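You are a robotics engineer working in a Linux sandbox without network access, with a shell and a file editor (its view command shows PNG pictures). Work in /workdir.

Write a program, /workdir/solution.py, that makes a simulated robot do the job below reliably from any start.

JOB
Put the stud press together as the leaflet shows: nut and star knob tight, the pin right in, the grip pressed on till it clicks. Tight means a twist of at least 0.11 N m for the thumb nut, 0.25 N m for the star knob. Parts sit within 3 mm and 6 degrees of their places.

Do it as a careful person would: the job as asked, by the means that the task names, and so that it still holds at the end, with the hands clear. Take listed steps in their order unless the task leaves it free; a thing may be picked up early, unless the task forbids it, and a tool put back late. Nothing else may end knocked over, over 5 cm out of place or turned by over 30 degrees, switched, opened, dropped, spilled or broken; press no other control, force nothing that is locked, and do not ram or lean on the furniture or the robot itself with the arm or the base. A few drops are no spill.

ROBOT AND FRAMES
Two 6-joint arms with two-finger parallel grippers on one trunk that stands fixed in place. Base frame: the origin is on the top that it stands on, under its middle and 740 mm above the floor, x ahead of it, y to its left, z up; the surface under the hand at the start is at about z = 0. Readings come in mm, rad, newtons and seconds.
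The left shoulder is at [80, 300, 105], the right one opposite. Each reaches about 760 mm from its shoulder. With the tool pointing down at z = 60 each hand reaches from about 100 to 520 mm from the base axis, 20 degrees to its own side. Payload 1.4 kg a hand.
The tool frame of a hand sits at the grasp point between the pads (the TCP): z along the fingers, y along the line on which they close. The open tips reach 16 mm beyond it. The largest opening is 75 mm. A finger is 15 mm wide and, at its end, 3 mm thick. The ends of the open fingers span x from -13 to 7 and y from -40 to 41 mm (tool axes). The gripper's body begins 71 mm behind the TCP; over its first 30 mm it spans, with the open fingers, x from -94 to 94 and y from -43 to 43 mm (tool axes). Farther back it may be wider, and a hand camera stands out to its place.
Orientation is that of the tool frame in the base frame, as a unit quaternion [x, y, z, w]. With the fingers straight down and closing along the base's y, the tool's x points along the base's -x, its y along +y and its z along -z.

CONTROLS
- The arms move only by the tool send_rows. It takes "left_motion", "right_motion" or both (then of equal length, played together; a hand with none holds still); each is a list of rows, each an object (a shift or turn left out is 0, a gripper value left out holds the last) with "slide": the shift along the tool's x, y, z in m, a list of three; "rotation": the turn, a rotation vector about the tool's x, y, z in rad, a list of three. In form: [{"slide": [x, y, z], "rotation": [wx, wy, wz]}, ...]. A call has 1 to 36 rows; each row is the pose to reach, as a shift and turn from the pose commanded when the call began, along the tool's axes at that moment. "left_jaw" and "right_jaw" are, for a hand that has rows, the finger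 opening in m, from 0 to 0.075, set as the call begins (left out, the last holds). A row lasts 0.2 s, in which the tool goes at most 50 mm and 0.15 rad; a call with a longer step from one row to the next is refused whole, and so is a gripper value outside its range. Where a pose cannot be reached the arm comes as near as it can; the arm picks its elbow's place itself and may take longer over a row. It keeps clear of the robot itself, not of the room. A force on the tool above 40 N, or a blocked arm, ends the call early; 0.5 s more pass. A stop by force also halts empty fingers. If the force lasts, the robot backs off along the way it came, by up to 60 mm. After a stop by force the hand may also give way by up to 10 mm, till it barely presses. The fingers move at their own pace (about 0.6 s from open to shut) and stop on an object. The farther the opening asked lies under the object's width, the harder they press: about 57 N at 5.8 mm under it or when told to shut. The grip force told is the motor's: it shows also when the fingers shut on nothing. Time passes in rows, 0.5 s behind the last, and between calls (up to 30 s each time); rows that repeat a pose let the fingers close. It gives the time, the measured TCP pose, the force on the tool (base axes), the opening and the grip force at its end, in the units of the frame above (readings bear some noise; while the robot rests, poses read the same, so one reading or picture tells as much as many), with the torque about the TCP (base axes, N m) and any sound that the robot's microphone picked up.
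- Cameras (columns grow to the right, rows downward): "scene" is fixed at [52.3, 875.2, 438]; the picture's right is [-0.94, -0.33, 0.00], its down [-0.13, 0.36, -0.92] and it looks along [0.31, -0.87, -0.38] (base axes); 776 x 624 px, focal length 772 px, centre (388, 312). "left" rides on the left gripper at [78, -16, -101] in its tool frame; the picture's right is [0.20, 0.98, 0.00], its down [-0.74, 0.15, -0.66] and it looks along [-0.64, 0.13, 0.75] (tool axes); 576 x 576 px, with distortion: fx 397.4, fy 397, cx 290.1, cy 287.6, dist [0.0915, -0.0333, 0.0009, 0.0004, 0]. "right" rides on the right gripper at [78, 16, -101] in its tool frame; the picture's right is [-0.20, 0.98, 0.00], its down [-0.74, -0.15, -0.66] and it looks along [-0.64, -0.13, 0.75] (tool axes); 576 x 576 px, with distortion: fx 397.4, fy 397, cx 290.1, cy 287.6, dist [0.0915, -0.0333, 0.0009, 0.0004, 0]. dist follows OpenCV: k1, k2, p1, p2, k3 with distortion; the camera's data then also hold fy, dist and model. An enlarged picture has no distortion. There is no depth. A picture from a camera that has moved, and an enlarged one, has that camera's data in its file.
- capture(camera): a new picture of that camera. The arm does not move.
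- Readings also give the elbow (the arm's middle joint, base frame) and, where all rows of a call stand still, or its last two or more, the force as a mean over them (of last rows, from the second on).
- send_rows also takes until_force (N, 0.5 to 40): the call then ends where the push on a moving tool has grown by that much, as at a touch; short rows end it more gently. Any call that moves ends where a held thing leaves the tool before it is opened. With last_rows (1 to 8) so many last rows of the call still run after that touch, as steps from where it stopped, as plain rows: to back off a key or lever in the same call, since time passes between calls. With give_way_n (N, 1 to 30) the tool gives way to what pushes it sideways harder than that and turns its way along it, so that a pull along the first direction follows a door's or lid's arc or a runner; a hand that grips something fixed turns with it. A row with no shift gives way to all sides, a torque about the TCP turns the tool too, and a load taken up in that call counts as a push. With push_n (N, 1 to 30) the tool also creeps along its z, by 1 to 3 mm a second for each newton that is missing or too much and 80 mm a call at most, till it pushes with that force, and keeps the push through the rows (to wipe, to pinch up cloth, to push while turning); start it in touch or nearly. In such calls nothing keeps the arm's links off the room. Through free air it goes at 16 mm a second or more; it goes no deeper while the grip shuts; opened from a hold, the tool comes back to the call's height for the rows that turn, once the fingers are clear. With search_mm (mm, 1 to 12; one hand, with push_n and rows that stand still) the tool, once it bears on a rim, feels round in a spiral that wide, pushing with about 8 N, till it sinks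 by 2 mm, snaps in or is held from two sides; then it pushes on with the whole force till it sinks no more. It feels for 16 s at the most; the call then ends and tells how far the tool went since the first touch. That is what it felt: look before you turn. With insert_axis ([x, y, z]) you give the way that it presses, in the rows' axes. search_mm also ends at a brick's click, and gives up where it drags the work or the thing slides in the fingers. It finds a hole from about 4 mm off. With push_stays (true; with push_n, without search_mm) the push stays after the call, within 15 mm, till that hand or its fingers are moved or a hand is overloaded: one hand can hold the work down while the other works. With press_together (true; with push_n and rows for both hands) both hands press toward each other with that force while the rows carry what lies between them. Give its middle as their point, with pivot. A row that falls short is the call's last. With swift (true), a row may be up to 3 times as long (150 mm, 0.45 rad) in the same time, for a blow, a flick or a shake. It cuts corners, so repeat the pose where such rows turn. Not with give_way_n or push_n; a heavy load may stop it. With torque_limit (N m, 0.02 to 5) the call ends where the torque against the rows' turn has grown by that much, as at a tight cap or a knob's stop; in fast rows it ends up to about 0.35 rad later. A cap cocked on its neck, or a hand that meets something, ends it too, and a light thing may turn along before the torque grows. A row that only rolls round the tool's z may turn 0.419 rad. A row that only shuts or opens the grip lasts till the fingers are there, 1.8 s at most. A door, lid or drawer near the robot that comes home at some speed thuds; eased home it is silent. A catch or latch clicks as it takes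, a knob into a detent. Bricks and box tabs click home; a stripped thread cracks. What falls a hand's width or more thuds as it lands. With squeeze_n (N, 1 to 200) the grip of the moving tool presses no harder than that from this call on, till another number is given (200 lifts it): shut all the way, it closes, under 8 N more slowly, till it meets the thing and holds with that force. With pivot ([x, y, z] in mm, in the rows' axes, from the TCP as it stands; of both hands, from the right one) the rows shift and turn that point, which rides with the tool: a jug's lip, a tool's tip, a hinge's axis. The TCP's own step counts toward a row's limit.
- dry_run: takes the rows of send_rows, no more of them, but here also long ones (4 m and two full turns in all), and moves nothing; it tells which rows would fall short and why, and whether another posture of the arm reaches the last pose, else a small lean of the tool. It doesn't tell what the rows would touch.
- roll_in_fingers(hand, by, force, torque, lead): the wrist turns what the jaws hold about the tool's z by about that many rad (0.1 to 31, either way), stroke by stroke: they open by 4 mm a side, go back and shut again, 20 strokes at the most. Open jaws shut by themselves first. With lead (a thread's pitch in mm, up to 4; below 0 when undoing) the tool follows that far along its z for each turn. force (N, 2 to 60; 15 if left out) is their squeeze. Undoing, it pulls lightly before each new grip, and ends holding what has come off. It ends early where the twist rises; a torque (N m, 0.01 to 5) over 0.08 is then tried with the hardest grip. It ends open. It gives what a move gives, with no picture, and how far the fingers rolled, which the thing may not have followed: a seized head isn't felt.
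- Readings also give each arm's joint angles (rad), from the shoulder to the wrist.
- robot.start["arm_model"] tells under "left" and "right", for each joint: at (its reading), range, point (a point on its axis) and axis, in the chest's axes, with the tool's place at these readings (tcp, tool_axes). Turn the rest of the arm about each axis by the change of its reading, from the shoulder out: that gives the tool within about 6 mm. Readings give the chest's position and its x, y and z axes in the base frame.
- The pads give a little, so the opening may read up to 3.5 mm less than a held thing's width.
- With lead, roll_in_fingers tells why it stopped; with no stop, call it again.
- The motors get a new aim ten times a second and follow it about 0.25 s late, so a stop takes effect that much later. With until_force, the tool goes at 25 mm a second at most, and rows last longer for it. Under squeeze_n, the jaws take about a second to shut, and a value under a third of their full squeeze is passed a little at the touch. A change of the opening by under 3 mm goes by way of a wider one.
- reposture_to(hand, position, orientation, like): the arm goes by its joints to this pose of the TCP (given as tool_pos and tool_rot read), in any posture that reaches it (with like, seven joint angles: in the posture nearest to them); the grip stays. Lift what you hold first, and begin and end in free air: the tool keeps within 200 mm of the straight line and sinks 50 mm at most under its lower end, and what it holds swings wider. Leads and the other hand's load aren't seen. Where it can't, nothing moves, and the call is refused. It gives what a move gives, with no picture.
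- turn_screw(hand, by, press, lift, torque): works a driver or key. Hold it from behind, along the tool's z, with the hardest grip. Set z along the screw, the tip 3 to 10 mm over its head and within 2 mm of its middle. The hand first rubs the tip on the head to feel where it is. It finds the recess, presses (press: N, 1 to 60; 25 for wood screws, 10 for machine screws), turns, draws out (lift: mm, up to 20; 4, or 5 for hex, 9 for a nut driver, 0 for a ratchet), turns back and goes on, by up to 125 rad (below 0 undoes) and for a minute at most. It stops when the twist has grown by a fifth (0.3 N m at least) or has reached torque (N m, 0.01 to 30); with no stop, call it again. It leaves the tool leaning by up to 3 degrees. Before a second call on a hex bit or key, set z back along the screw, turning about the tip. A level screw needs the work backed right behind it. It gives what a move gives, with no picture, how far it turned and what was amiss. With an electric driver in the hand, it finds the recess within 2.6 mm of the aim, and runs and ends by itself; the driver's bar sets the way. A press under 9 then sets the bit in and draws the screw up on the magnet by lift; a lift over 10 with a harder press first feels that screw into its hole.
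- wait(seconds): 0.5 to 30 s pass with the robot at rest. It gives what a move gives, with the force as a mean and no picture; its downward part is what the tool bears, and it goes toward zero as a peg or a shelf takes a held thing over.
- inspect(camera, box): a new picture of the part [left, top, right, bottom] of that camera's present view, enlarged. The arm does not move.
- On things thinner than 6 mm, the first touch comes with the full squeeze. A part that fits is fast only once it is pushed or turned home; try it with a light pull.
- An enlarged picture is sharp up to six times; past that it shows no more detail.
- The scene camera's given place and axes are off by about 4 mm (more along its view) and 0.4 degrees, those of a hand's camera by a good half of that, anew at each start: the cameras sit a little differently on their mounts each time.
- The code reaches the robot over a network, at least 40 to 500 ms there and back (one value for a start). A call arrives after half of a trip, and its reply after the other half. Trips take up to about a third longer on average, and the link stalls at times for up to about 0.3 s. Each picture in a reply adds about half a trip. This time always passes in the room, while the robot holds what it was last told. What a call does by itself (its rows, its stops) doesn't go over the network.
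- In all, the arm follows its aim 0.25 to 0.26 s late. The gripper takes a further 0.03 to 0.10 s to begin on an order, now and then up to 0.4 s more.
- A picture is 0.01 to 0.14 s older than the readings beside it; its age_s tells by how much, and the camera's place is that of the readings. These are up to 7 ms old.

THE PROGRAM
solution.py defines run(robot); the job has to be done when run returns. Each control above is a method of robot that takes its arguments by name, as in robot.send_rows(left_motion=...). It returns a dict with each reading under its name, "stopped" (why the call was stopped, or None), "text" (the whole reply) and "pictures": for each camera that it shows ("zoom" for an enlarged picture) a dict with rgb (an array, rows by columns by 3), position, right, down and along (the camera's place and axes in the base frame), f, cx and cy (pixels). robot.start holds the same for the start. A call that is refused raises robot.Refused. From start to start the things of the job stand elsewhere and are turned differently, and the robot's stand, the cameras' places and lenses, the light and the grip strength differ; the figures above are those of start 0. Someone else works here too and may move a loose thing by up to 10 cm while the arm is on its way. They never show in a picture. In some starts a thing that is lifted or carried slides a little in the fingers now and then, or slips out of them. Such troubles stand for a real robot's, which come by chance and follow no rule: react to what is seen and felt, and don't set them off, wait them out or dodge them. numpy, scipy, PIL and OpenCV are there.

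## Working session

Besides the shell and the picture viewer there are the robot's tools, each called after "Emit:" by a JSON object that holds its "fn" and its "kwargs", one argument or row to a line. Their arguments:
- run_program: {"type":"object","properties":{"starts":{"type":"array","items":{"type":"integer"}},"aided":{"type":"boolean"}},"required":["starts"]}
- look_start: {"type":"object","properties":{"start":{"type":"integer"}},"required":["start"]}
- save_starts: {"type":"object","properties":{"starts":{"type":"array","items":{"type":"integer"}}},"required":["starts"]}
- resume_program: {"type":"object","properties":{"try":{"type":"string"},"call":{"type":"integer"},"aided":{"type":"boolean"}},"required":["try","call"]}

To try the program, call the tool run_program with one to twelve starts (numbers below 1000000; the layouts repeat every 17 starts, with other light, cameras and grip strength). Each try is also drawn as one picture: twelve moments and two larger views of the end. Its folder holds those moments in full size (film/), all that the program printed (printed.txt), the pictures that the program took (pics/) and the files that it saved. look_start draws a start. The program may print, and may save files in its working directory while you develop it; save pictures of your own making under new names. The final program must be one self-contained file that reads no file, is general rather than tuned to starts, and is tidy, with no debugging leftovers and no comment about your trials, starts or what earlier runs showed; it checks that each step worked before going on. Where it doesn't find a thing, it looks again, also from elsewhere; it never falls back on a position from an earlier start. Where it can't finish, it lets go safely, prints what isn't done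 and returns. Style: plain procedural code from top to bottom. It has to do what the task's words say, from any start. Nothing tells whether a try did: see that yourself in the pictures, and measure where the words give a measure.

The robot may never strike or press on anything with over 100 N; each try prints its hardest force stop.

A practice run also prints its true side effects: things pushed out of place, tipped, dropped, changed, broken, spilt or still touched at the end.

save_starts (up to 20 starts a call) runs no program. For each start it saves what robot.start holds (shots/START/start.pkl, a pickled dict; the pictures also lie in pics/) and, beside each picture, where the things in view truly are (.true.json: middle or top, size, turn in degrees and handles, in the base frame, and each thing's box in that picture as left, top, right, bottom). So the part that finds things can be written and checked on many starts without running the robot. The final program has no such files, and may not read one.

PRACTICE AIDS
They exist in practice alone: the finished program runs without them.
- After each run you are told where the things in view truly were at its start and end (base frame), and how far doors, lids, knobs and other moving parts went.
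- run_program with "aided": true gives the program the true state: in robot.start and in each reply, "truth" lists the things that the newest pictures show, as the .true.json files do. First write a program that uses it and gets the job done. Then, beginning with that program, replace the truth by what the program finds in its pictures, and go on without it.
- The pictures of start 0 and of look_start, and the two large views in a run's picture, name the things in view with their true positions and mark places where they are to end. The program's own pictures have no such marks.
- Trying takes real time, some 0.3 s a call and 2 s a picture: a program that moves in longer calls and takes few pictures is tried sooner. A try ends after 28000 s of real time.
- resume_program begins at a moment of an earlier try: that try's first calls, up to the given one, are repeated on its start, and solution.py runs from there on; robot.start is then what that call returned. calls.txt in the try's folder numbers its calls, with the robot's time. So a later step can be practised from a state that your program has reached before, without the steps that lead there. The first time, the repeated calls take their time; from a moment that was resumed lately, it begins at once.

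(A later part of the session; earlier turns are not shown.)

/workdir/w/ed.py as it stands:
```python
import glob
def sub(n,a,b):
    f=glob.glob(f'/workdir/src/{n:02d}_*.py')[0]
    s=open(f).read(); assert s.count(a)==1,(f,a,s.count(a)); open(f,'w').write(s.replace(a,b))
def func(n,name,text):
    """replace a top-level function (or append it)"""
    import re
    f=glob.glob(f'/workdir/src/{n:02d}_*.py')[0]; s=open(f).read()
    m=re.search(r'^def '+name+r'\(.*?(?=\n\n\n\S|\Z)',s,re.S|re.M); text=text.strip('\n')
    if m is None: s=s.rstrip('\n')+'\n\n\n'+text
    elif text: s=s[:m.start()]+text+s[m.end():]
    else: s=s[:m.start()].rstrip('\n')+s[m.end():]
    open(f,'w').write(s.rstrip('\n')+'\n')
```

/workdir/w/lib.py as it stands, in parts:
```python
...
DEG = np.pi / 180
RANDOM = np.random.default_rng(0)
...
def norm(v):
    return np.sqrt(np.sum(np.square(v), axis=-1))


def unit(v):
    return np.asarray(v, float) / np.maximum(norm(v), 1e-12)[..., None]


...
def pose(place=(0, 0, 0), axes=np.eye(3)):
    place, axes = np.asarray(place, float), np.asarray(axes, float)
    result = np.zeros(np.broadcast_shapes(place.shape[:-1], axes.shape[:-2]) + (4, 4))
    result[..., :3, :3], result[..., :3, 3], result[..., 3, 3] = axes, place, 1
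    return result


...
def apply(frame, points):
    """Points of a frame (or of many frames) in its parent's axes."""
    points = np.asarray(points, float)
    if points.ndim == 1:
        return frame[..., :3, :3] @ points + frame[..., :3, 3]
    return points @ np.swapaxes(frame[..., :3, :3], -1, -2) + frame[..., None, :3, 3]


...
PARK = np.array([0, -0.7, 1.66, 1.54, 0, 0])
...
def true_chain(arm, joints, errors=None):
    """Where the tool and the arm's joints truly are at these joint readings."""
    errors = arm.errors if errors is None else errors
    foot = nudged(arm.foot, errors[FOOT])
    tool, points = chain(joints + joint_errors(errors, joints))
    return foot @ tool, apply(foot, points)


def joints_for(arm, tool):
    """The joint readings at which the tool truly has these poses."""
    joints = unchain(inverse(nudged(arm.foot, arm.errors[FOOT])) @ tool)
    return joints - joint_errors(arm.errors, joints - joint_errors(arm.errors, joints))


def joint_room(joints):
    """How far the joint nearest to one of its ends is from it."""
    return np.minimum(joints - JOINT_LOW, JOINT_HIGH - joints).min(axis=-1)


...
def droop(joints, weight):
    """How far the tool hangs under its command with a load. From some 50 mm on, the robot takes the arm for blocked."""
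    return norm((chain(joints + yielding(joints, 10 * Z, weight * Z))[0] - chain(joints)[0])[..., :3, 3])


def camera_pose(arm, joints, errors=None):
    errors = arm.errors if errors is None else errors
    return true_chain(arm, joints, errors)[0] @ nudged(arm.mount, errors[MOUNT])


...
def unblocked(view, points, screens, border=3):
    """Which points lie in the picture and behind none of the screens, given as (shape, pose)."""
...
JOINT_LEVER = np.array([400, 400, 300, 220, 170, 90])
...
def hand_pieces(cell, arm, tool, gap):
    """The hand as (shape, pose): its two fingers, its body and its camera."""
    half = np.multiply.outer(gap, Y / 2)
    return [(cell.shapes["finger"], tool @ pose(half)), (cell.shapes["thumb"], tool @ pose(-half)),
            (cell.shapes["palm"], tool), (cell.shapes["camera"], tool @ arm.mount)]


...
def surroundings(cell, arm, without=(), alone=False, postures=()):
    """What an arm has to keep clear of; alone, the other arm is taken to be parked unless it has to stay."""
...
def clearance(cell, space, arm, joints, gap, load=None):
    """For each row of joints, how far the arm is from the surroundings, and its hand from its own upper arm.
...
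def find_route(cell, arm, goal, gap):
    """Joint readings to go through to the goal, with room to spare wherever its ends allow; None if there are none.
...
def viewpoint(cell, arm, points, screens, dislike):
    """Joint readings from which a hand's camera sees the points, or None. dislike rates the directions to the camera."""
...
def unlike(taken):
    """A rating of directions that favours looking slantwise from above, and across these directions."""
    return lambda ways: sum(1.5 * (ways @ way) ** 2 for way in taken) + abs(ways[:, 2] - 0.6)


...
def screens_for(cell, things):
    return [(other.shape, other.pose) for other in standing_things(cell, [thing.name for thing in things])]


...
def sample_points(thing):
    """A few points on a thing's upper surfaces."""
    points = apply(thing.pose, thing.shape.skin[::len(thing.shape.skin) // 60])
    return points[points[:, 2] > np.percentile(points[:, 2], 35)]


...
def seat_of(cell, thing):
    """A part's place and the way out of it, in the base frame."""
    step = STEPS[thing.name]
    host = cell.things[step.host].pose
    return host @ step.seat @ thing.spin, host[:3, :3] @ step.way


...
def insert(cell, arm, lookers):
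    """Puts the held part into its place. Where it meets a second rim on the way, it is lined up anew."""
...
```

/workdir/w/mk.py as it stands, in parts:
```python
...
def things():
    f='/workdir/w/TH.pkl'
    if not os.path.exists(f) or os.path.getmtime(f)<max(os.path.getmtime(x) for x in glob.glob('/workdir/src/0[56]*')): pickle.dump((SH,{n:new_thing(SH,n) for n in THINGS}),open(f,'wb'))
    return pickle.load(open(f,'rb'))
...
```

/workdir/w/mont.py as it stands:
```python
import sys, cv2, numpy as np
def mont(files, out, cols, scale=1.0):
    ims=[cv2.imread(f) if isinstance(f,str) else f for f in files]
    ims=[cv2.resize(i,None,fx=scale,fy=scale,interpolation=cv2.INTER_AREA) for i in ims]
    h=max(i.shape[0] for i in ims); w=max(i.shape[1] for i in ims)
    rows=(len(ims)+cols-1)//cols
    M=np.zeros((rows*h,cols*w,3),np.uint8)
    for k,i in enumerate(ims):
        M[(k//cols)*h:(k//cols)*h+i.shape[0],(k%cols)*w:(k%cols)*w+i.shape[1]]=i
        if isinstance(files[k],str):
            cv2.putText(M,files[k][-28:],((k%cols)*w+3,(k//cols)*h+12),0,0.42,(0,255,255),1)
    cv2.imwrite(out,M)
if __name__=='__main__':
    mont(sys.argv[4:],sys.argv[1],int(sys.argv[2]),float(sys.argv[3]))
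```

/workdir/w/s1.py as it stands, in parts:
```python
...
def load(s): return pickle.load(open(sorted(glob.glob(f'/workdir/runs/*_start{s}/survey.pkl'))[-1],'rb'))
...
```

```bash
cd /workdir && X='settle' W=170 w/L 025_start76 'SNAP before grip call 8[0-4]' 'zzzz' | head -90; ls runs/025_start76 | grep jpg | tail -40 | tr '\n' ' '; cat src/10_looking.py
```

```text
[1509] SNAP before grip call 805 t 1923.90 cpu 215.31
[1520] anchor left 0.64 364.94 [1.08 3.42 0.52]
[1520] anchor left 0.81 362.27 [0.74 -0.26 0.54]
[1521] anchor left 0.65 454.15 [0.61 0.4 1.74]
[1522] again lever 0.75 [0.52 0.05 0.94 3.91 -0.63 -0.45]
[1537] close grip 2 match 0.67 0.00 [-0.17 0.36 1.01 0.29 -0.93 -0.21] [154.5 -51.94 23.41]
[1546] plan grip 1.84 pick_up right 0
[1552] hover grip right match 0.66 189.11 [0.54 -1.22 0. 0. 0. 0.18]
[1555] shut 21.00 of 21.40 52.30 [0.24 0.87 0.39 0.25 -0.04 -0.1]
[1560] grasp grip 1 match 0.69 [-0.65 0.11 1.55 0.01 1.07 0.03] gap 21.00
[1560] plan grip 0.63 None right 0
[1561] SNAP held grip call 828 t 1987.50 cpu 227.73
[1575] grasp grip 2 match 0.75 [0.72 -0.18 -0.51 0.02 -0.94 0.09] gap 21.00
[1576] SNAP hover grip call 835 t 2002.90 cpu 229.58
[1581] lever 0.80 [0.77 -1.41 0.6 -0.33 0.26 -0.01]
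[1581] anchor right 0.66 156.57 [-0.35 0.24 -0.07]
[1581] anchor left 0.91 275.64 [0.03 -0.06 0.04]
[1582] grasp grip 2 match 0.74 [0.15 0.25 0.08 -0.08 0.27 -0.22] gap 21.00
[1582] line [2.07 1.13 4.41 0.38 -0.32 0.04]
[1587] lever 0.84 [0.18 -0.19 -0.28 -0.23 0.21 -0.12]
[1588] anchor right 0.73 117.61 [-0.39 0.27 -0.09]
[1588] anchor left 0.91 283.25 [0.02 -0.04 0.02]
[1589] grasp grip 2 match 0.74 [-0.08 -0.01 0.23 -0.03 -0.02 -0.05] gap 21.00
[1589] line [-0.73 0.69 0.11 -0.29 0.31 -0.17]
[1592] feed 0 36.45 [-1.62 -36.07 5.07 0.01 -0.27 -0.35] [0.58 -1.57 -0.85]
[1594] feed 0 28.02 [-0.75 -27.81 3.39 -0.17 -0.22 -0.27] [0.09 -1.44 -1.34]
[1595] feed 0 18.80 [-0.12 -18.64 2.51 -0.19 -0.21 -0.28] [0.44 -1.49 -1.12]
[1597] feed 0 9.90 [0.03 -9.88 0.93 -0.22 -0.2 -0.29] [-0.37 -1.48 -1.03]
[1599] feed 0 1.60 [0.77 -1.7 -0.42 -0.23 -0.19 -0.29] [0.28 -0.94 -1.]
[1600] feed 0 0.18 [0.87 -0.26 -0.37 -0.38 -0.34 -0.62] [-0.5 -1.69 -0.98]
[1602] feed 0 0.19 [0.87 -0.26 -0.27 -0.38 -0.34 -0.62] [-0.06 -1.5 -0.59]
[1603] feed 1.50 -0.94 [0.41 0.99 0.39 -0.04 -0.42 -0.67] [0.72 -2.68 -1.03]
[1605] SOUND 850 heard: snap
[1605] feed 3 -3.13 [0.24 3.22 0.42 -0.37 -0.39 -0.07] [-0.82 -2.78 0.52]
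[1609] SNAP grip on call 854 t 2035.40 cpu 232.71
[1616] lever 0.00 [0. 0. 0. 0. 0. 0.]
[1616] pressed 0.00 [0. 0. 0.] True
[1616] TROUBLE the grip is not where it was put
[1618] SNAP before grip call 859 t 2051.70 cpu 235.19
[1628] anchor left 0.69 272.49 [1.23 0.91 -1.72]
[1628] anchor left 0.60 503.43 [0.83 2.31 0.8]
[1628] anchor left 0.72 365.11 [2.69 0.42 -1.74]
[1629] again lever 0.75 [0.6 0.63 1.17 4.43 -0.87 -0.18]
[1643] close grip 2 match 0.67 0.00 [-1.11 1.3 0.68 1.36 5.38 -0.01] [285.98 -28.35 207.95]
[1644] SNAP grip on call 871 t 2090.80 cpu 240.13
[1646] lever 0.00 [0. 0. 0. 0. 0. 0.]
[1646] pressed 0.00 [0.95 3.05 0.44] True
[1646] TROUBLE the grip is not where it was put
[1647] SNAP before grip call 874 t 2096.90 cpu 240.71
[1657] anchor left 0.69 408.54 [-1.78 1.59 -2.54]
[1657] anchor left 0.67 313.93 [2.94 1.05 -3.36]
[1658] anchor left 0.78 542.18 [1.24 0.21 1.79]
[1659] again lever 0.73 [0.68 0.48 1.18 4.49 -0.6 -0.23]
[1672] close grip 2 match 0.58 0.00 [3.75 0.97 -4.07 -1.93 4.82 -2.95] [289.73 -27.38 203.87]
[1674] SNAP grip on call 886 t 2136.60 cpu 246.77
[1681] lever 0.79 [0.47 0.9 1.47 -0.35 -1.28 0.17]
[1682] anchor left 0.79 386.87 [0.01 0.01 0.01]
[1682] pressed 0.84 [-1.05 0.4 0.21] True
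[1692] anchor left 0.81 390.41 [0.42 -0.97 0.61]
[1693] anchor left 0.76 519.63 [0.28 -0.53 0.04]
[1693] pressed 0.83 [0. 0.72 0.73] True
[1706] anchor left 0.57 500.24 [1.67 0.43 -0.18]
[1706] anchor left 0.55 183.92 [0.01 2.76 0.05]
[1706] anchor left 0.48 505.68 [1.08 3.06 -4.06]
[1711] again head 0.49 [0.72 -1.13 -0.29 0.21 0.27 -0.67]
[1728] anchor right 0.72 416.14 [-1.07 0.56 1.87]
[1729] anchor right 0.58 329.47 [-0. 2.99 1.16]
[1730] anchor right 0.72 426.47 [-1.32 0.26 0.65]
[1731] again lever 0.73 [0.5 0.57 1.46 3.72 -0.32 -0.23]
[1733] straight -0.67 -1.44 [] left 0.18
083_grasp_lever.jpg 084_hover_lever.jpg 085_grasp_lever.jpg 086_grasp_lever.jpg 087_hover_lever.jpg 088_grasp_lever.jpg 089_hover_pin.jpg 090_grasp_pin.jpg 091_grasp_lever.jpg 092_grasp_lever.jpg 093_grasp_lever.jpg 094_grasp_lever.jpg 095_grasp_lever.jpg 096_grasp_lever.jpg 097_grasp_lever.jpg 098_grasp_lever.jpg 099_grasp_lever.jpg 100_grasp_lever.jpg 101_grasp_pin.jpg 102_grasp_pin.jpg 103_grasp_pin.jpg 104_grasp_pin.jpg 105_grasp_pin.jpg 106_seated_pin.jpg 107_seated_pin.jpg 108_seated_lever.jpg 109_close_grip.jpg 110_hover_grip.jpg 111_grasp_grip.jpg 112_grasp_grip.jpg 113_grasp_grip.jpg 114_grasp_grip.jpg 115_seated_lever.jpg 116_close_grip.jpg 117_seated_lever.jpg 118_close_grip.jpg 119_seated_grip.jpg 120_seated_pin.jpg 121_seated_head.jpg 122_seated_lever.jpg # ---------------------------------------------------------------- looking

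# Postures of the left arm, in degrees, that look over its half of the bench from high above anything on it.
SURVEY = np.array([
    (17, -52, 101, 95, 27, -49), (46, 2, 85, 84, 46, -111), (26, -8, 87, 97, 34, -113), (-29, 26, 59, 87, 56, -96),
    (-43, -14, 93, 95, 48, -49), (-41, 4, 79, 94, 54, -5), (-57, -13, 80, 97, 9, -45), (-36, -23, 92, 97, -18, -110),
    (-6, -17, 84, 97, -5, -112), (-50, -6, 99, 29, 14, -113), (-45, 34, 22, 94, 12, -45), (-47, 7, 66, 96, -19, 21),
    (-74, 4, 82, 97, -46, 100), (-46, 33, 27, 97, -6, 101), (-16, 5, 68, 97, -1, 110), (28, -27, 93, 97, 6, 104),
    (-14, -25, 102, 86, -31, 109), (-91, -44, 102, 92, -24, 93)]) * DEG


def look(cell, arm, points=None):
    """A picture from a hand's camera; with points, enlarged round them."""
    if points is None:
        picture = cell.robot.capture(camera=arm.name)["pictures"][arm.name]
    else:
        lens = cell.lenses[arm.name]
        lens.pose = camera_pose(arm, arm.joints)
        pixels, size = project(lens, points), lens.rgb.shape[0]
        half = np.clip(np.ptp(pixels, axis=0).max() / 2 + 18, size / 12, size / 2)
        middle = np.clip((pixels.min(axis=0) + pixels.max(axis=0)) / 2, half, size - half)
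        corners = [int(round(v)) for v in (*(middle - half), *(middle + half))]
        picture = cell.robot.inspect(camera=arm.name, box=corners)["pictures"]["zoom"]
    view, other = hand_view(arm, picture), cell.arms[OTHER[arm.name]]
    view.screens = hand_pieces(cell, arm, arm.tool, arm.gap)[:3] + hand_pieces(cell, other, other.tool, other.gap)
    return view


def viewpoint(cell, arm, points, screens, dislike):
    """Joint readings from which a hand's camera sees the points, or None. dislike rates the directions to the camera."""
    count, middle = 20000, points.mean(axis=0)
    away = RANDOM.uniform(175, 330, count) + 2 * norm(points - middle).max()
    spots = apply(arm.mount, unit(RANDOM.uniform([-0.3, -0.45, 1], [0.3, -0.3, 1], (count, 3))) * away[:, None])
    axes = Rotation.random(count, RANDOM).as_matrix()
    tools = pose(middle - (axes @ spots[..., None])[..., 0], axes)
    joints = joints_for(arm, tools)
    costs = dislike(unit((tools @ arm.mount)[:, :3, 3] - middle)) + away / 500 + norm((joints - arm.joints) * JOINT_LEVER) / 2500
    order = np.argsort(costs)
    order = order[joint_room(joints[order]) > 0.08]
    space, lens, other = surroundings(cell, arm), cell.lenses[arm.name], cell.arms[OTHER[arm.name]]
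    links = arm_balls(cell, other, other.joints[None], other.gap)[0, -10:]
    screens, best = screens + hand_pieces(cell, other, other.tool, other.gap), (np.inf, None)
    for k in order[:700]:
        if costs[k] > best[0]:
            break
        if clearance(cell, space, arm, joints[k], arm.gap, load_of(arm))[0] < 20:
            continue
        lens.pose = tools[k] @ arm.mount
        if (cdist(np.linspace(lens.pose[:3, 3], middle, 12), links[:, :3]) > links[:, 3]).all():
            seen = unblocked(lens, points, screens + hand_pieces(cell, arm, tools[k], arm.gap)[:3]).mean()
            if seen > 0.15 and costs[k] + 2 * (1 - seen) < best[0]:
                best = (costs[k] + 2 * (1 - seen), joints[k])
    return best[1]


def go_and_see(cell, arm, points, screens, dislike):
    """Takes a hand's camera to where it sees the points. Tells whether it got there."""
    for _ in range(2):
        joints = viewpoint(cell, arm, points, screens, dislike)
        route = None if joints is None else find_route(cell, arm, joints, arm.gap)
        if route is not None:
            travel(cell, arm, joints, route=route)
            return True
    return False


def unlike(taken):
    """A rating of directions that favours looking slantwise from above, and across these directions."""
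    return lambda ways: sum(1.5 * (ways @ way) ** 2 for way in taken) + abs(ways[:, 2] - 0.6)


def nearer_first(cell, place):
    return sorted(cell.arms.values(), key=lambda arm: (arm.holds is not None, norm(arm.foot[:3, 3] - place)))


def look_round(cell, things, outline, count, first=None, across=()):
    """Up to so many pictures of some things from different sides, by whichever hand can take them."""
    views, points = [], np.concatenate([sample_points(thing) for thing in things])
    for arm in nearer_first(cell, points[0]):
        while len(views) < count and not arm.stays:
            taken = [unit(view.pose[:3, 3] - points.mean(axis=0)) for view in views]
            park(cell, cell.arms[OTHER[arm.name]])
            if not go_and_see(cell, arm, points, screens_for(cell, things), first if first and not views else unlike([*taken, *across])):
                break
            views.append(look(cell, arm, outline))
    return views


def screens_for(cell, things):
    return [(other.shape, other.pose) for other in standing_things(cell, [thing.name for thing in things])]


def outline_of(thing):
    return apply(thing.pose, thing.shape.bounds)


def sample_points(thing):
    """A few points on a thing's upper surfaces."""
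    points = apply(thing.pose, thing.shape.skin[::len(thing.shape.skin) // 60])
    return points[points[:, 2] > np.percentile(points[:, 2], 35)]


def survey(cell):
    """Pictures of the whole bench from the free hands. Where there is no room, the arm is turned less far."""
    views = []
    for arm in cell.arms.values():
        park(cell, arm)
    for arm in [arm for arm in cell.arms.values() if not arm.holds]:
        side, space = SIDE[arm.name], surroundings(cell, arm)
        for posture in SURVEY:
            choices = posture * [(side * share, 1, 1, 1, side, side) for share in np.linspace(1, 0.3, 15)]
            for joints in choices[clearance(cell, space, arm, choices, arm.gap) > 18][:1]:
                travel(cell, arm, joints, 4.0)
                views.append(look(cell, arm))
        park(cell, arm)
    return views


def search(cell, views, wanted):
    """Finds out from a survey which loose things still lie where they did, and where the others are."""
    for thing in standing_things(cell):
        if not thing.fitted and judge(cell, thing, thing.pose, views, 3.0)[0] < 0.5:
            thing.pose = None
    for thing in cell.things.values():
        thing.checked &= thing.pose is not None
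    note_clutter(cell, views, hunt(cell, views, wanted))


def close_guesses(cell, thing):
    """The poses that a thing may have where it was seen from afar.

    A round one may lie either way round, but not with its head in the block.
    """
    middle = outline_of(thing).mean(axis=0)
    flipped, turned = [pose(middle) @ turn(axis, np.pi) @ pose(-middle) @ thing.pose for axis in (thing.pose[:3, 0], Z)]
    if thing.shape.wire and flipped[2, 2] > 0:
        return spun(thing, flipped)
    if on_press(cell, thing):
        return spun(thing, thing.pose) + press_seats(cell, thing)
    ways = [thing.pose, flipped, turned] if len(thing.turns) == ROUND and not thing.shape.wire else spun(thing, thing.pose)
    block = [other for other in standing_things(cell, [thing.name]) if other.name == "block"]
    head_free = unexplained(block, apply(np.array(ways), Z * (thing.shape.bounds[-1] - 4)), 6.0)
    return [guess for way, free in zip(ways, head_free) if free or not head_free.any() for guess in slid(thing, way)]


def best_lookalike(cell, thing, place, sights):
    """How well the best of the other loose brass parts fits where a brass part seems to be, top on top."""
    matches = [0.0]
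    for other in cell.things.values():
        if other.colour == thing.colour == BRASS and other is not thing and not (other.fitted or other.handled):
            guess = place @ pose(Z * (thing.shape.bounds[-1] - other.shape.bounds[-1]))
            matches.append(fit_resting(other, guess, sights, (4.0, 1.5, 0.8))[0])
    return max(matches)


def look_closely(cell, thing):
    """Fits a thing in enlarged pictures. Tells whether it is there."""
    count, least = (2, 0.44) if thing.name in STEPS else (4, 0.33)
    endwise = (lambda ways: -3 * abs(ways @ thing.pose[:3, 2])) if thing.name == "grip" and not on_press(cell, thing) else None
    views = look_round(cell, [thing], outline_of(thing), count, endwise)
    sights = sights_of(cell, thing, views)
    finds = [fit_resting(thing, guess, sights, reaches) for guess in close_guesses(cell, thing)
             for reaches in ((4.0, 1.5, 0.8), (1.5, 0.8))]
    if thing.name == "grip":
        match, place = max(finds, key=lambda find: edge_match(cell.shapes["grip with its bore stressed"], find[1], sights)[0])
    else:
        match, place = max(finds, key=lambda find: find[0])
    log(' close', thing.name, len(views), 'match', match, best_lookalike(cell, thing, place, sights), difference(place, thing.pose) / [1, 1, 1, DEG, DEG, DEG], place[:3, 3])  #DEV
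    show(cell, 'close', sights, thing, place)  #DEV
    if match > max(least - 0.02 * thing.failures, best_lookalike(cell, thing, place, sights) - 0.04):
        thing.pose, thing.match, thing.not_at = place, match, []
    elif views:
        thing.pose, thing.not_at = None, [*thing.not_at, thing.pose]
    return thing.pose is not None


def locate(cell, thing):
    """Makes sure of where a thing is. If it is not there, looks the whole bench over, in the end also among its likes."""
    views = []
    for _ in range(5):
        if thing.pose is None:
            for other in standing_things(cell):
                if views and other.colour == thing.colour and not (other.checked or other.fitted):
                    other.pose = None
            views = views or survey(cell)
            search(cell, views, thing)
        if thing.pose is not None and (thing.checked or look_closely(cell, thing)):
            thing.checked = True
            return
    raise Trouble(f"the {thing.name} is nowhere to be seen")
```

```bash
cd /workdir && cat build.py | head -120; cat w/off.py; ls runs/025_start76/*snap* | tail -8
```

```text
"""python build.py [dev|final] [extra files...]: joins src/*.py into solution.py (and w/lib.py for offline use)."""
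import glob,sys,re
mode=sys.argv[1] if len(sys.argv)>1 else 'lib'
text='\n\n'.join(open(f).read() for f in sorted(glob.glob('/workdir/src/*.py')))
dev=text+'\n\n'+open('/workdir/w/devlog.py').read()
open('/workdir/w/lib.py','w').write(dev)
if mode=='dev':
    open('/workdir/solution.py','w').write(dev+''.join('\n\n'+open(f).read() for f in sys.argv[2:]))
if mode=='final':
    open('/workdir/solution.py','w').write(''.join(l.replace('#FINAL ','') for l in text.splitlines(True) if '#DEV' not in l))
from s1 import *
import os
def shapes():
    f='/workdir/w/SH.pkl'
    if os.path.getmtime(f)<max(os.path.getmtime(x) for x in glob.glob('/workdir/src/0[56]*')): pickle.dump({**hand_shapes(),**press_shapes()},open(f,'wb'))
    return pickle.load(open(f,'rb'))
SH=shapes()
def pic(run,n):
    name,before,place,vs=pickle.load(open(glob.glob(f'/workdir/runs/{run}*/{n:03d}.pkl')[0],'rb'))
    for v in vs: v.rgb=cv2.imdecode(v.rgb,1); v.screens=[(SH[a],b) for a,b in v.screens]
    return name,before,place,[(v,v.screens) for v in vs]
runs/025_start76/snap_828.pkl
runs/025_start76/snap_835.pkl
runs/025_start76/snap_854.pkl
runs/025_start76/snap_859.pkl
runs/025_start76/snap_871.pkl
runs/025_start76/snap_874.pkl
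runs/025_start76/snap_886.pkl
runs/025_start76/snap_89.pkl
```

```bash
cd /workdir && cat w/devlog.py; cat w/s1.py | head -20
```

```text
import os as _os, time as _time, pickle as _pickle
np.set_printoptions(precision=2, suppress=True, linewidth=220)
_LOG = open('log.txt', 'w') if '/runs/' in _os.getcwd() else None
_T0 = _time.time()
def log(*a):
    a = [f'{x:.2f}' if isinstance(x, (float, np.floating)) else x for x in a]
    print(f'[{_time.time()-_T0:.0f}]', *a, file=_LOG, flush=True)
def overlay(view, items, screens=(), crop=None, size=480, col=(0,255,255)):
    im = view.rgb[..., ::-1].copy(); o=np.zeros(2); k=size/im.shape[0]
    if crop is not None:
        px=project(view,crop); h=np.ptp(px,axis=0).max()/2+10; c=(px.min(0)+px.max(0))/2; o=c-h; k=size/(2*h)
    else: o=o-.5+.5/k
    im=cv2.warpAffine(im,np.array([[k,0,-o[0]*k],[0,k,-o[1]*k]]),(size,size),flags=cv2.INTER_CUBIC)
    im=(255*(im/255)**.75).astype(np.uint8)
    for shape,place in items:
        e,out=seen_edges(view,shape,place,[s for s in list(screens)+list(items) if s[1] is not place])
        for p in np.round((project(view,apply(place,e[:,:3]))-o)*k).astype(int):
            if 0<=p[0]<size and 0<=p[1]<size: im[p[1]:p[1]+2,p[0]:p[0]+2]=col
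    return im[::-1,::-1].copy() if view.camera!='scene' else im
_N=[0]
def show(cell, tag, sights, thing, place):
    if _LOG is None or not sights: return
    _N[0]+=1; ims=[]
    for view,screens in sights:
        items=[(thing.shape,place)]
        if tag in('grasp','seated') and thing.name in STEPS:
            h=cell.things[STEPS[thing.name].host]
            if h.pose is not None: items.append((h.shape,h.pose))
        ims.append(overlay(view,items,screens,size=576))
    cv2.imwrite(f'{_N[0]:03d}_{tag}_{thing.name}.jpg',np.hstack(ims)); log('      pic',_N[0])
    vs=[]
    for v,s in sights:
        w=Record(**v.__dict__); w.shades=w.colours=None; w.rgb=cv2.imencode('.png',v.rgb)[1]
        names={id(x):n for n,x in cell.shapes.items()}; w.screens=[(names[id(a)],b) for a,b in s]; vs.append(w)
    _pickle.dump((thing.name,thing.pose,place,vs),open(f'{_N[0]:03d}.pkl','wb'))
class Counted:
    def __init__(s, robot, n=0): s.r=robot; s.n=n; s.start=robot.start; s.Refused=robot.Refused; s.t=0; s.f=open('replies.txt','w')
    def __getattr__(s, name):
        f=getattr(s.r,name)
        def call(**k):
            s.n+=1; r=f(**k); s.t=r.get('t',s.t)
            print('#',s.n,name,{a:(len(b) if 'motion' in a else b) for a,b in k.items()},'\n'+r['text'],file=s.f,flush=True)
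            for l in r['text'].splitlines():
                if any(w in l.lower() for w in ('sound','heard','click','thud','crack','microphone')): log('SOUND',s.n,l)
            return r
        return call
def keep(cell, tag, views):
    robot,cell.robot=cell.robot,None
    _pickle.dump((cell,views,None,{}),open(f'{tag}.pkl','wb')); cell.robot=robot
def snapshot(cell, tag):
    robot=cell.robot; r=robot.wait(seconds=0.5); cell.robot=None
    _pickle.dump((robot.n,cell),open(f'snap_{robot.n}.pkl','wb')); cell.robot=robot
    open('/workdir/w/snaps.txt','a').write(f"{_os.getcwd()}/snap_{robot.n}.pkl {r['t']} {sum(r['left_tool_pos'])+sum(r['right_tool_pos'])}\n")
    log('SNAP',tag,'call',robot.n,'t',r['t'],'cpu',_time.process_time())
    if tag in HOOKS: HOOKS.pop(tag)(cell)
HOOKS={}
def resumed(robot):
    S=robot.start
    if S['t']<1: return None
    rows=[l.split() for l in open('/workdir/w/snaps.txt')]
    f=min(rows,key=lambda r:abs(float(r[1])-S['t'])+abs(float(r[2])-sum(S['left_tool_pos'])-sum(S['right_tool_pos'])))
    n,cell=_pickle.load(open(f[0],'rb')); log('RESUMED',f,S['t']); cell.robot=Counted(robot,n)
    cell.shapes.update(press_shapes())
    for t in cell.things.values(): t.grasps=possible_grasps(cell.shapes,t.name); t.pairs=None; t.shape=cell.shapes[t.name]
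    take_readings(cell,S)
    for a in cell.arms.values(): a.__dict__.setdefault('balked',np.zeros((0,6)))
    for t in cell.things.values():
        t.__dict__.setdefault('handled',False); t.failures=0
    return cell
def record(arm):
    if _LOG: open('rec.txt','a').write(' '.join(map(str,[SIDE[arm.name],int(arm.holds is not None),*unchain(inverse(arm.foot)@arm.aim),*arm.motors,*arm.force,*arm.torque]))+'\n')
from lib import *
import pickle,glob,time,sys
from mont import mont
NAMES={'die':'lower die','guide':'edge guide','nut':'thumb nut','head':'press head','knob':'star knob','spring':'return spring','ram':'press ram','lever':'press lever','pin':'pivot pin','grip':'lever grip','block':'parts block','rest':'lever rest'}
def load(s): return pickle.load(open(sorted(glob.glob(f'/workdir/runs/*_start{s}/survey.pkl'))[-1],'rb'))
if __name__=='__main__':
    ims=[];z=[]
    for s in (0,2,3,4,6,7,8,10,12):
        cell,views,sv,truth=load(s); cell.shapes=hand_shapes() if s==0 else shp; shp=cell.shapes
        y,x=np.meshgrid(np.arange(560,-500,-1.7),np.arange(640,-80,-1.7)); G=np.dstack([x,y,0*x+10]); best=np.full(x.shape,-1.);im=np.zeros(x.shape+(3,),np.uint8)
        for v in views:
            px=project(v,G); d=unit(v.pose[:3,3]-G)[...,2]; ok=(px>0).all(2)&(px[...,0]<575)&(px[...,1]<np.minimum(215+abs(px[...,0]-288)*1.1,400))&((G-v.pose[:3,3])@v.pose[:3,2]>0)
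            k=ok&(d>best); best[k]=d[k]; im[k]=sample(v.rgb,px)[k][:,::-1]
        cv2.putText(im,str(s),(5,20),0,.7,(0,255,255),2); ims.append(im)
        if s in (2,8):
            c=np.array(truth['pivot pin']['centre']); print(truth['pivot pin'])
            vs=[v for v in views if (project(v,c)>20).all() and (project(v,c)<[556,260]).all()]; vs.sort(key=lambda v:norm(v.pose[:3,3]-c))
            z+=[overlay(v,[],crop=c+45*np.r_[np.eye(3),-np.eye(3)],size=300) for v in vs[:6]]
    mont(ims,'m.png',3); mont(z,'m2.png',6)
```

```bash
cd /workdir/w && cat > vp1.py <<'EOF'
from off import *
n,cell=pickle.load(open('/workdir/runs/025_start76/snap_854.pkl','rb'))
thing=cell.things['grip']; shown=[thing,cell.things['lever']]
points=np.concatenate([sample_points(t) for t in shown]); screens=screens_for(cell,shown)
dislike=unlike([1.5*seat_of(cell,thing)[1]])
for arm in cell.arms.values():
    count, middle = 20000, points.mean(axis=0)
    away = RANDOM.uniform(175, 330, count) + 2 * norm(points - middle).max()
    spots = apply(arm.mount, unit(RANDOM.uniform([-0.3, -0.45, 1], [0.3, -0.3, 1], (count, 3))) * away[:, None])
    axes = Rotation.random(count, RANDOM).as_matrix()
    tools = pose(middle - (axes @ spots[..., None])[..., 0], axes)
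    joints = joints_for(arm, tools)
    costs = dislike(unit((tools @ arm.mount)[:, :3, 3] - middle)) + away / 500 + norm((joints - arm.joints) * JOINT_LEVER) / 2500
    order = np.argsort(costs)
    order = order[joint_room(joints[order]) > 0.08]
    space=surroundings(cell,arm)
    t=time.time()
    c=clearance(cell,space,arm,joints[order],arm.gap)
    print(arm.name,middle,away.min(),len(order),(c>=20).sum(),np.nonzero(c>=20)[0][:10],costs[order][c>=20][:5],time.time()-t, droop(joints[order][c>=20][:10],0))
    for i in range(4):
        j=viewpoint(cell,arm,points,screens,dislike); print(None if j is None else (j/DEG, find_route(cell,arm,j,arm.gap) is not None))
EOF
python3 vp1.py
```

```text
left [286.25 -38.05 212.29] 424.4576812886957 49 1 [0] [1.28] 0.003104686737060547 [0.]
(array([-62.44, -31.76,  60.09,  88.84, -10.83, 104.72]), True)
(array([ -93.32,  -39.55,   70.85,   85.68,  -34.45, -112.33]), True)
None
None
right [286.25 -38.05 212.29] 424.4517046228358 32 0 [] [] 0.0020961761474609375 []
None
None
None
None
```

```bash
cd /workdir && cat src/07_fitting.py && grep -n "def unblocked" -A22 src/*.py | cut -d- -f3- 
```

```text
# ---------------------------------------------------------------- fitting shapes to pictures

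def shading(view):
    """The picture in a form in which steps of brightness and of colour count alike, in thousandths."""
    if view.shades is None:
        logs = 1000 * np.log(cv2.GaussianBlur(view.rgb.astype(np.float32), (0, 0), 0.9) + 14)
        view.shades = (logs + 0.8 * (logs - logs.mean(axis=2, keepdims=True))).astype(np.int16)
    return view.shades


def unblocked(view, points, screens, border=3):
    """Which points lie in the picture and behind none of the screens, given as (shape, pose)."""
    eye, pixels = view.pose[:3, 3], project(view, points)
    free = ((points - eye) @ view.pose[:3, 2] > 20) & (pixels > border).all(axis=1)
    free &= (pixels < np.array(view.rgb.shape[1::-1]) - 1 - border).all(axis=1)
    ways = unit(points - eye)
    for shape, place in screens:
        near = free & (norm(np.cross(apply(place, shape.bounds.mean(axis=0)) - eye, ways)) < shape.radius)
        if near.any():
            back = inverse(place)
            free[near] = ~hidden(shape.solids, apply(back, eye), apply(back, points[near]))
    return free


def wire_edges(wire, eye):
    """Rows of edge points on both sides of a coiled wire, but for those that the wire itself hides."""
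    side = wire.radius * unit(np.cross(wire.edges[:, 3:6], eye - wire.edges[:, :3]))
    rows = np.r_[wire.edges, wire.edges] + np.pad(np.r_[side, -side], ((0, 0), (0, 10)))
    ways, middles = rows[:, :3] - eye, wire.edges[:, :3] - eye
    crossed = cdist(unit(ways), unit(middles)) * norm(middles) < 1.05 * wire.radius
    return rows[~(crossed & (norm(middles) < norm(ways)[:, None] - 1.5)).any(axis=1)]


def seen_edges(view, shape, place, screens):
    """The rows of the shape's edge points that the view shows, and which of them are on its outline."""
    eye = apply(inverse(place), view.pose[:3, 3])
    if shape.wire and view.focal[0] > 3 * norm(eye):
        edges = wire_edges(shape.wire, eye)
        edges = edges[unblocked(view, apply(place, edges[:, :3]), screens)]
        return edges, np.ones(len(edges), bool)
    toward = eye - shape.edges[:, :3]
    one, two = [np.sum(toward * shape.edges[:, k:k + 3], axis=1) > 0 for k in (6, 9)]
    rows = np.flatnonzero((one != two) | (one & shape.sharp))
    rows = rows[unblocked(view, apply(place, shape.edges[rows, :3]), [(shape, place), *screens])]
    return shape.edges[rows], (one != two)[rows]


def edge_scan(view, shape, place, screens, reach):
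    """How strongly the picture changes across each of the shape's edges, up to so many mm to either side."""
    edges, outline = seen_edges(view, shape, place, screens)
    if len(edges) < 8:
        return None
    points = apply(place, edges[:, :3])
    pixels = project(view, points)
    along = project(view, points + 0.1 * edges[:, 3:6] @ place[:3, :3].T) - pixels
    scale = view.focal[0] / np.median(norm(points - view.pose[:3, 3]))
    weight = edges[:, 12] * norm(along) / (0.1 * scale) * np.where(outline, 1.0, 0.6)
    along = unit(along)
    across = along[:, ::-1] * [-1, 1]
    stride = max(1.0, reach * scale / 25)
    offsets = stride * np.arange(-int(reach * scale / stride) - 4, int(reach * scale / stride) + 5)
    shades = shading(view) if stride < 1.5 else cv2.GaussianBlur(shading(view), (0, 0), 0.6 * stride)
    spots = pixels[:, None] + across[:, None] * offsets[:, None]
    limit = np.array(view.rgb.shape[1::-1]) - 1
    strips = np.array([sample(shades, np.clip(spots + side * stride * along[:, None], 0, limit))
                       for side in (-3, -1.5, 0, 1.5, 3)], np.float32) / 1000
    mean = strips.mean(axis=0)
    change = norm(mean[:, 2:] - mean[:, :-2]) - 0.35 * norm(strips[3] - strips[1])[:, 1:-1]
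    change = np.maximum(change, 0)
    before, middle, after = change[:, :-2], change[:, 1:-1], change[:, 2:]
    peak = (middle >= before) & (middle > after)
    offsets = offsets[2:-2] + stride * np.where(peak, 0.5 * (before - after) / np.minimum(before + after - 2 * middle, -1e-6), 0)
    floor = 0.035 + 2 * np.percentile(change, 35)
    strength = peak * middle ** 3 / (middle ** 3 + floor ** 3) * (0.6 + 0.4 * np.minimum(middle / 0.4, 1))
    return Record(view=view, points=edges[:, :3], pixels=pixels, across=across, offsets=offsets / scale,
                  strength=strength, weight=weight, scale=scale, outline=outline)


def edge_travel(scan, places):
    """How many mm each scanned point has gone across its edge when the shape takes these poses."""
    return np.sum((project(scan.view, apply(places, scan.points)) - scan.pixels) * scan.across, axis=-1) / scan.scale


def fit_shape(shape, place, sights, spread, reaches=(4.0, 1.5, 0.8), prior=None):
    """Moves a shape till its edges lie on those in the pictures.

    sights are (view, screens); spread's columns are the steps (see nudged) by which the pose may well be off from
    the prior one.
    """
    prior = place if prior is None else prior
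    state = np.linalg.lstsq(spread, difference(place, prior), rcond=None)[0]
    for reach in reaches:
        scans = [scan for view, screens in sights if (scan := edge_scan(view, shape, place, screens, reach))]
        for width in reach * np.array([0.7, 0.6, 0.5, 0.4, 0.32, 0.25]):
            trials = nudged(prior, (state + np.r_[[0 * state], 1e-3 * np.eye(len(state))]) @ spread.T)
            stiffness, pull = np.eye(len(state)), -state
            for scan in scans:
                travel = edge_travel(scan, trials)
                slopes, misses = (travel[1:] - travel[0]) * 1e3, scan.offsets - travel[0][:, None]
                blur = max(width, 0.9 / scan.scale)
                odds = scan.strength * np.exp(-0.5 * (misses / blur) ** 2)
                total = odds.sum(axis=1)
                weight = scan.weight * total / (total + 0.15) / (blur ** 2 + 0.05)
                stiffness = stiffness + (slopes * weight) @ slopes.T
                pull = pull + (slopes * weight) @ ((odds * misses).sum(axis=1) / (total + 1e-9))
            state = state + np.linalg.solve(stiffness, pull)
        place = nudged(prior, spread @ state)
    return place


def edge_match(shape, place, sights):
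    """The share of the shape's visible edges that the pictures bear out, and their length in mm."""
    borne, length = 0.0, 1e-6
    for view, screens in sights:
        if scan := edge_scan(view, shape, place, screens, 1.5):
            near = scan.strength * np.exp(-0.5 * (scan.offsets / max(0.45, 1.0 / scan.scale)) ** 2)
            borne, length = borne + near.max(axis=1) @ scan.weight, length + scan.weight.sum()
    return borne / length, length


def loose(shift, twist, lift=None, tilt=None):
    """A spread: mm in the level, degrees about the vertical, mm up and degrees of tilt."""
    lift, tilt = shift if lift is None else lift, twist if tilt is None else tilt
    return np.diag([shift, shift, lift, tilt * DEG, tilt * DEG, twist * DEG])


def slid(thing, place):
    """The poses to try for a thing: a long one's long edges fit however far it is slid along them."""
    size = np.ptp(thing.shape.bounds, axis=0)
    shifts = [0, -6, 6, -12, 12] if size.max() > 2.8 * np.median(size) else [0]
    return list(place @ pose(np.outer(shifts, np.eye(3)[size.argmax()])))


def refit(thing, sights, spread):
    """Fits a thing near its pose; from farther starts too, if it matches worse than it used to. Gives match and pose."""
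    best, starts = (0.0, thing.pose), [thing.pose, *slid(thing, thing.pose)]
    for attempt in range(-len(starts), 20):
        start = starts[attempt] if attempt < 0 else nudged(
            thing.pose, spread @ RANDOM.normal(size=spread.shape[1]) * (attempt + 1) ** 0.5 * 0.6)
        reaches = (4.0, 2.0, 1.0, 0.6) if -len(starts) < attempt < 0 or attempt % 2 else (1.5, 1.0, 0.6)
        place = fit_shape(thing.shape, start, sights, spread, reaches, thing.pose)
        match = edge_match(thing.shape, place, sights)[0]
        if match > best[0] + 0.01 + 0.003 * norm((place - best[1])[:3, 3]):
            best = (match, place)
        if attempt >= -1 and best[0] > (0.87 if attempt < 7 else 0.72) * thing.match:
            break
    return best


def spun(thing, place):
    """The poses to try for a thing whose turn about its own axis shows but is not known."""
    angles = np.arange(8) * 45 if thing.shape.wire else np.arange(4) * 18 if thing.name == "knob" else np.zeros(1)
    return list(place @ turn(Z, angles * DEG))
src/07_fitting.py:11:def unblocked(view, points, screens, border=3):
    """Which points lie in the picture and behind none of the screens, given as (shape, pose)."""
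    eye, pixels = view.pose[:3, 3], project(view, points)
    free = ((points - eye) @ view.pose[:3, 2] > 20) & (pixels > border).all(axis=1)
    free &= (pixels < np.array(view.rgb.shape[1::-1]) - 1 - border).all(axis=1)
    ways = unit(points - eye)
    for shape, place in screens:
        near = free & (norm(np.cross(apply(place, shape.bounds.mean(axis=0)) - eye, ways)) < shape.radius)
        if near.any():
            back = inverse(place)
            free[near] = ~hidden(shape.solids, apply(back, eye), apply(back, points[near]))
    return free


def wire_edges(wire, eye):
    """Rows of edge points on both sides of a coiled wire, but for those that the wire itself hides."""
    side = wire.radius * unit(np.cross(wire.edges[:, 3:6], eye - wire.edges[:, :3]))
    rows = np.r_[wire.edges, wire.edges] + np.pad(np.r_[side, -side], ((0, 0), (0, 10)))
    ways, middles = rows[:, :3] - eye, wire.edges[:, :3] - eye
    crossed = cdist(unit(ways), unit(middles)) * norm(middles) < 1.05 * wire.radius
    return rows[~(crossed & (norm(middles) < norm(ways)[:, None] - 1.5)).any(axis=1)]
```

```bash
cd /workdir && cat > /tmp/e.py <<'EOF'
import sys; sys.path.insert(0,'/workdir/w')
from ed import *
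sub(10,'''    count, middle = 20000, points.mean(axis=0)
    away = RANDOM.uniform(175, 330, count) + 2 * norm(points - middle).max()
''','''    count, middle, radius = 20000, points.mean(axis=0), norm(points - points.mean(axis=0)).max()
    away = RANDOM.uniform(175 + 0.7 * radius, 330 + 2 * radius, count)
''')
sub(10,'''    costs = dislike(unit((tools @ arm.mount)[:, :3, 3] - middle)) + away / 500 + norm((joints - arm.joints) * JOINT_LEVER) / 2500
''','''    costs = (dislike(unit((tools @ arm.mount)[:, :3, 3] - middle)) + abs(away - 175 - 1.8 * radius) / 500
             + norm((joints - arm.joints) * JOINT_LEVER) / 2500)
''')
EOF
python3 /tmp/e.py && python3 build.py lib && cd w && cat > vp1.py <<'EOF'
from off import *
for f in ['025_start76/snap_854']+[sorted(glob.glob(f'/workdir/runs/025_start{s}/snap_*.pkl'),key=lambda x:int(x.split('_')[-1][:-4]))[-1][14:-4] for s in (69,71,74)]:
  n,cell=pickle.load(open(f'/workdir/runs/{f}.pkl','rb'))
  thing=cell.things['grip']; shown=[thing,cell.things['lever']]
  points=np.concatenate([sample_points(t) for t in shown]); screens=screens_for(cell,shown)
  dislike=unlike([1.5*seat_of(cell,thing)[1]]); print(f)
  for arm in cell.arms.values(): arm.joints=PARK; arm.tool=true_chain(arm,PARK)[0]
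  for arm in cell.arms.values():
    for i in range(3):
        t=time.time(); j=viewpoint(cell,arm,points,screens,dislike)
        if j is None: print(None); continue
        c=camera_pose(arm,j); d=c[:3,3]-points.mean(0); lens=cell.lenses[arm.name]; lens.pose=c
        print(arm.name,norm(d).round(),unit(d),unblocked(lens,points,screens+hand_pieces(cell,arm,true_chain(arm,j)[0],arm.gap)[:3]).mean().round(2),round(time.time()-t,2))
EOF
python3 vp1.py
```

```text
025_start76/snap_854
left 366.0 [-0.56  0.34  0.75] 0.99 0.12
left 274.0 [-0.71  0.11  0.69] 0.99 0.12
left 315.0 [-0.72  0.33  0.61] 0.99 0.11
right 293.0 [-0.8  -0.23  0.56] 0.99 0.11
right 339.0 [-0.72 -0.22  0.66] 0.9 0.12
right 284.0 [-0.79 -0.04  0.61] 0.88 0.11
025_start69/snap_847
left 326.0 [-0.74  0.15  0.66] 1.0 0.1
left 337.0 [-0.79  0.    0.61] 1.0 0.1
left 308.0 [-0.73  0.14  0.67] 1.0 0.1
right 393.0 [-0.67 -0.09  0.74] 1.0 0.09
right 322.0 [-0.72 -0.08  0.69] 1.0 0.1
right 331.0 [-0.83 -0.13  0.55] 1.0 0.1
025_start71/snap_1008
left 357.0 [-0.68  0.46  0.57] 1.0 0.09
left 310.0 [-0.65  0.39  0.65] 1.0 0.08
left 278.0 [-0.66  0.31  0.68] 0.96 0.08
None
None
right 263.0 [-0.8   0.25  0.55] 1.0 0.07
025_start74/snap_924
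left 316.0 [-0.52  0.27  0.81] 1.0 0.11
left 272.0 [-0.42  0.29  0.86] 1.0 0.08
left 273.0 [-0.61  0.3   0.73] 1.0 0.07
None
None
None
```

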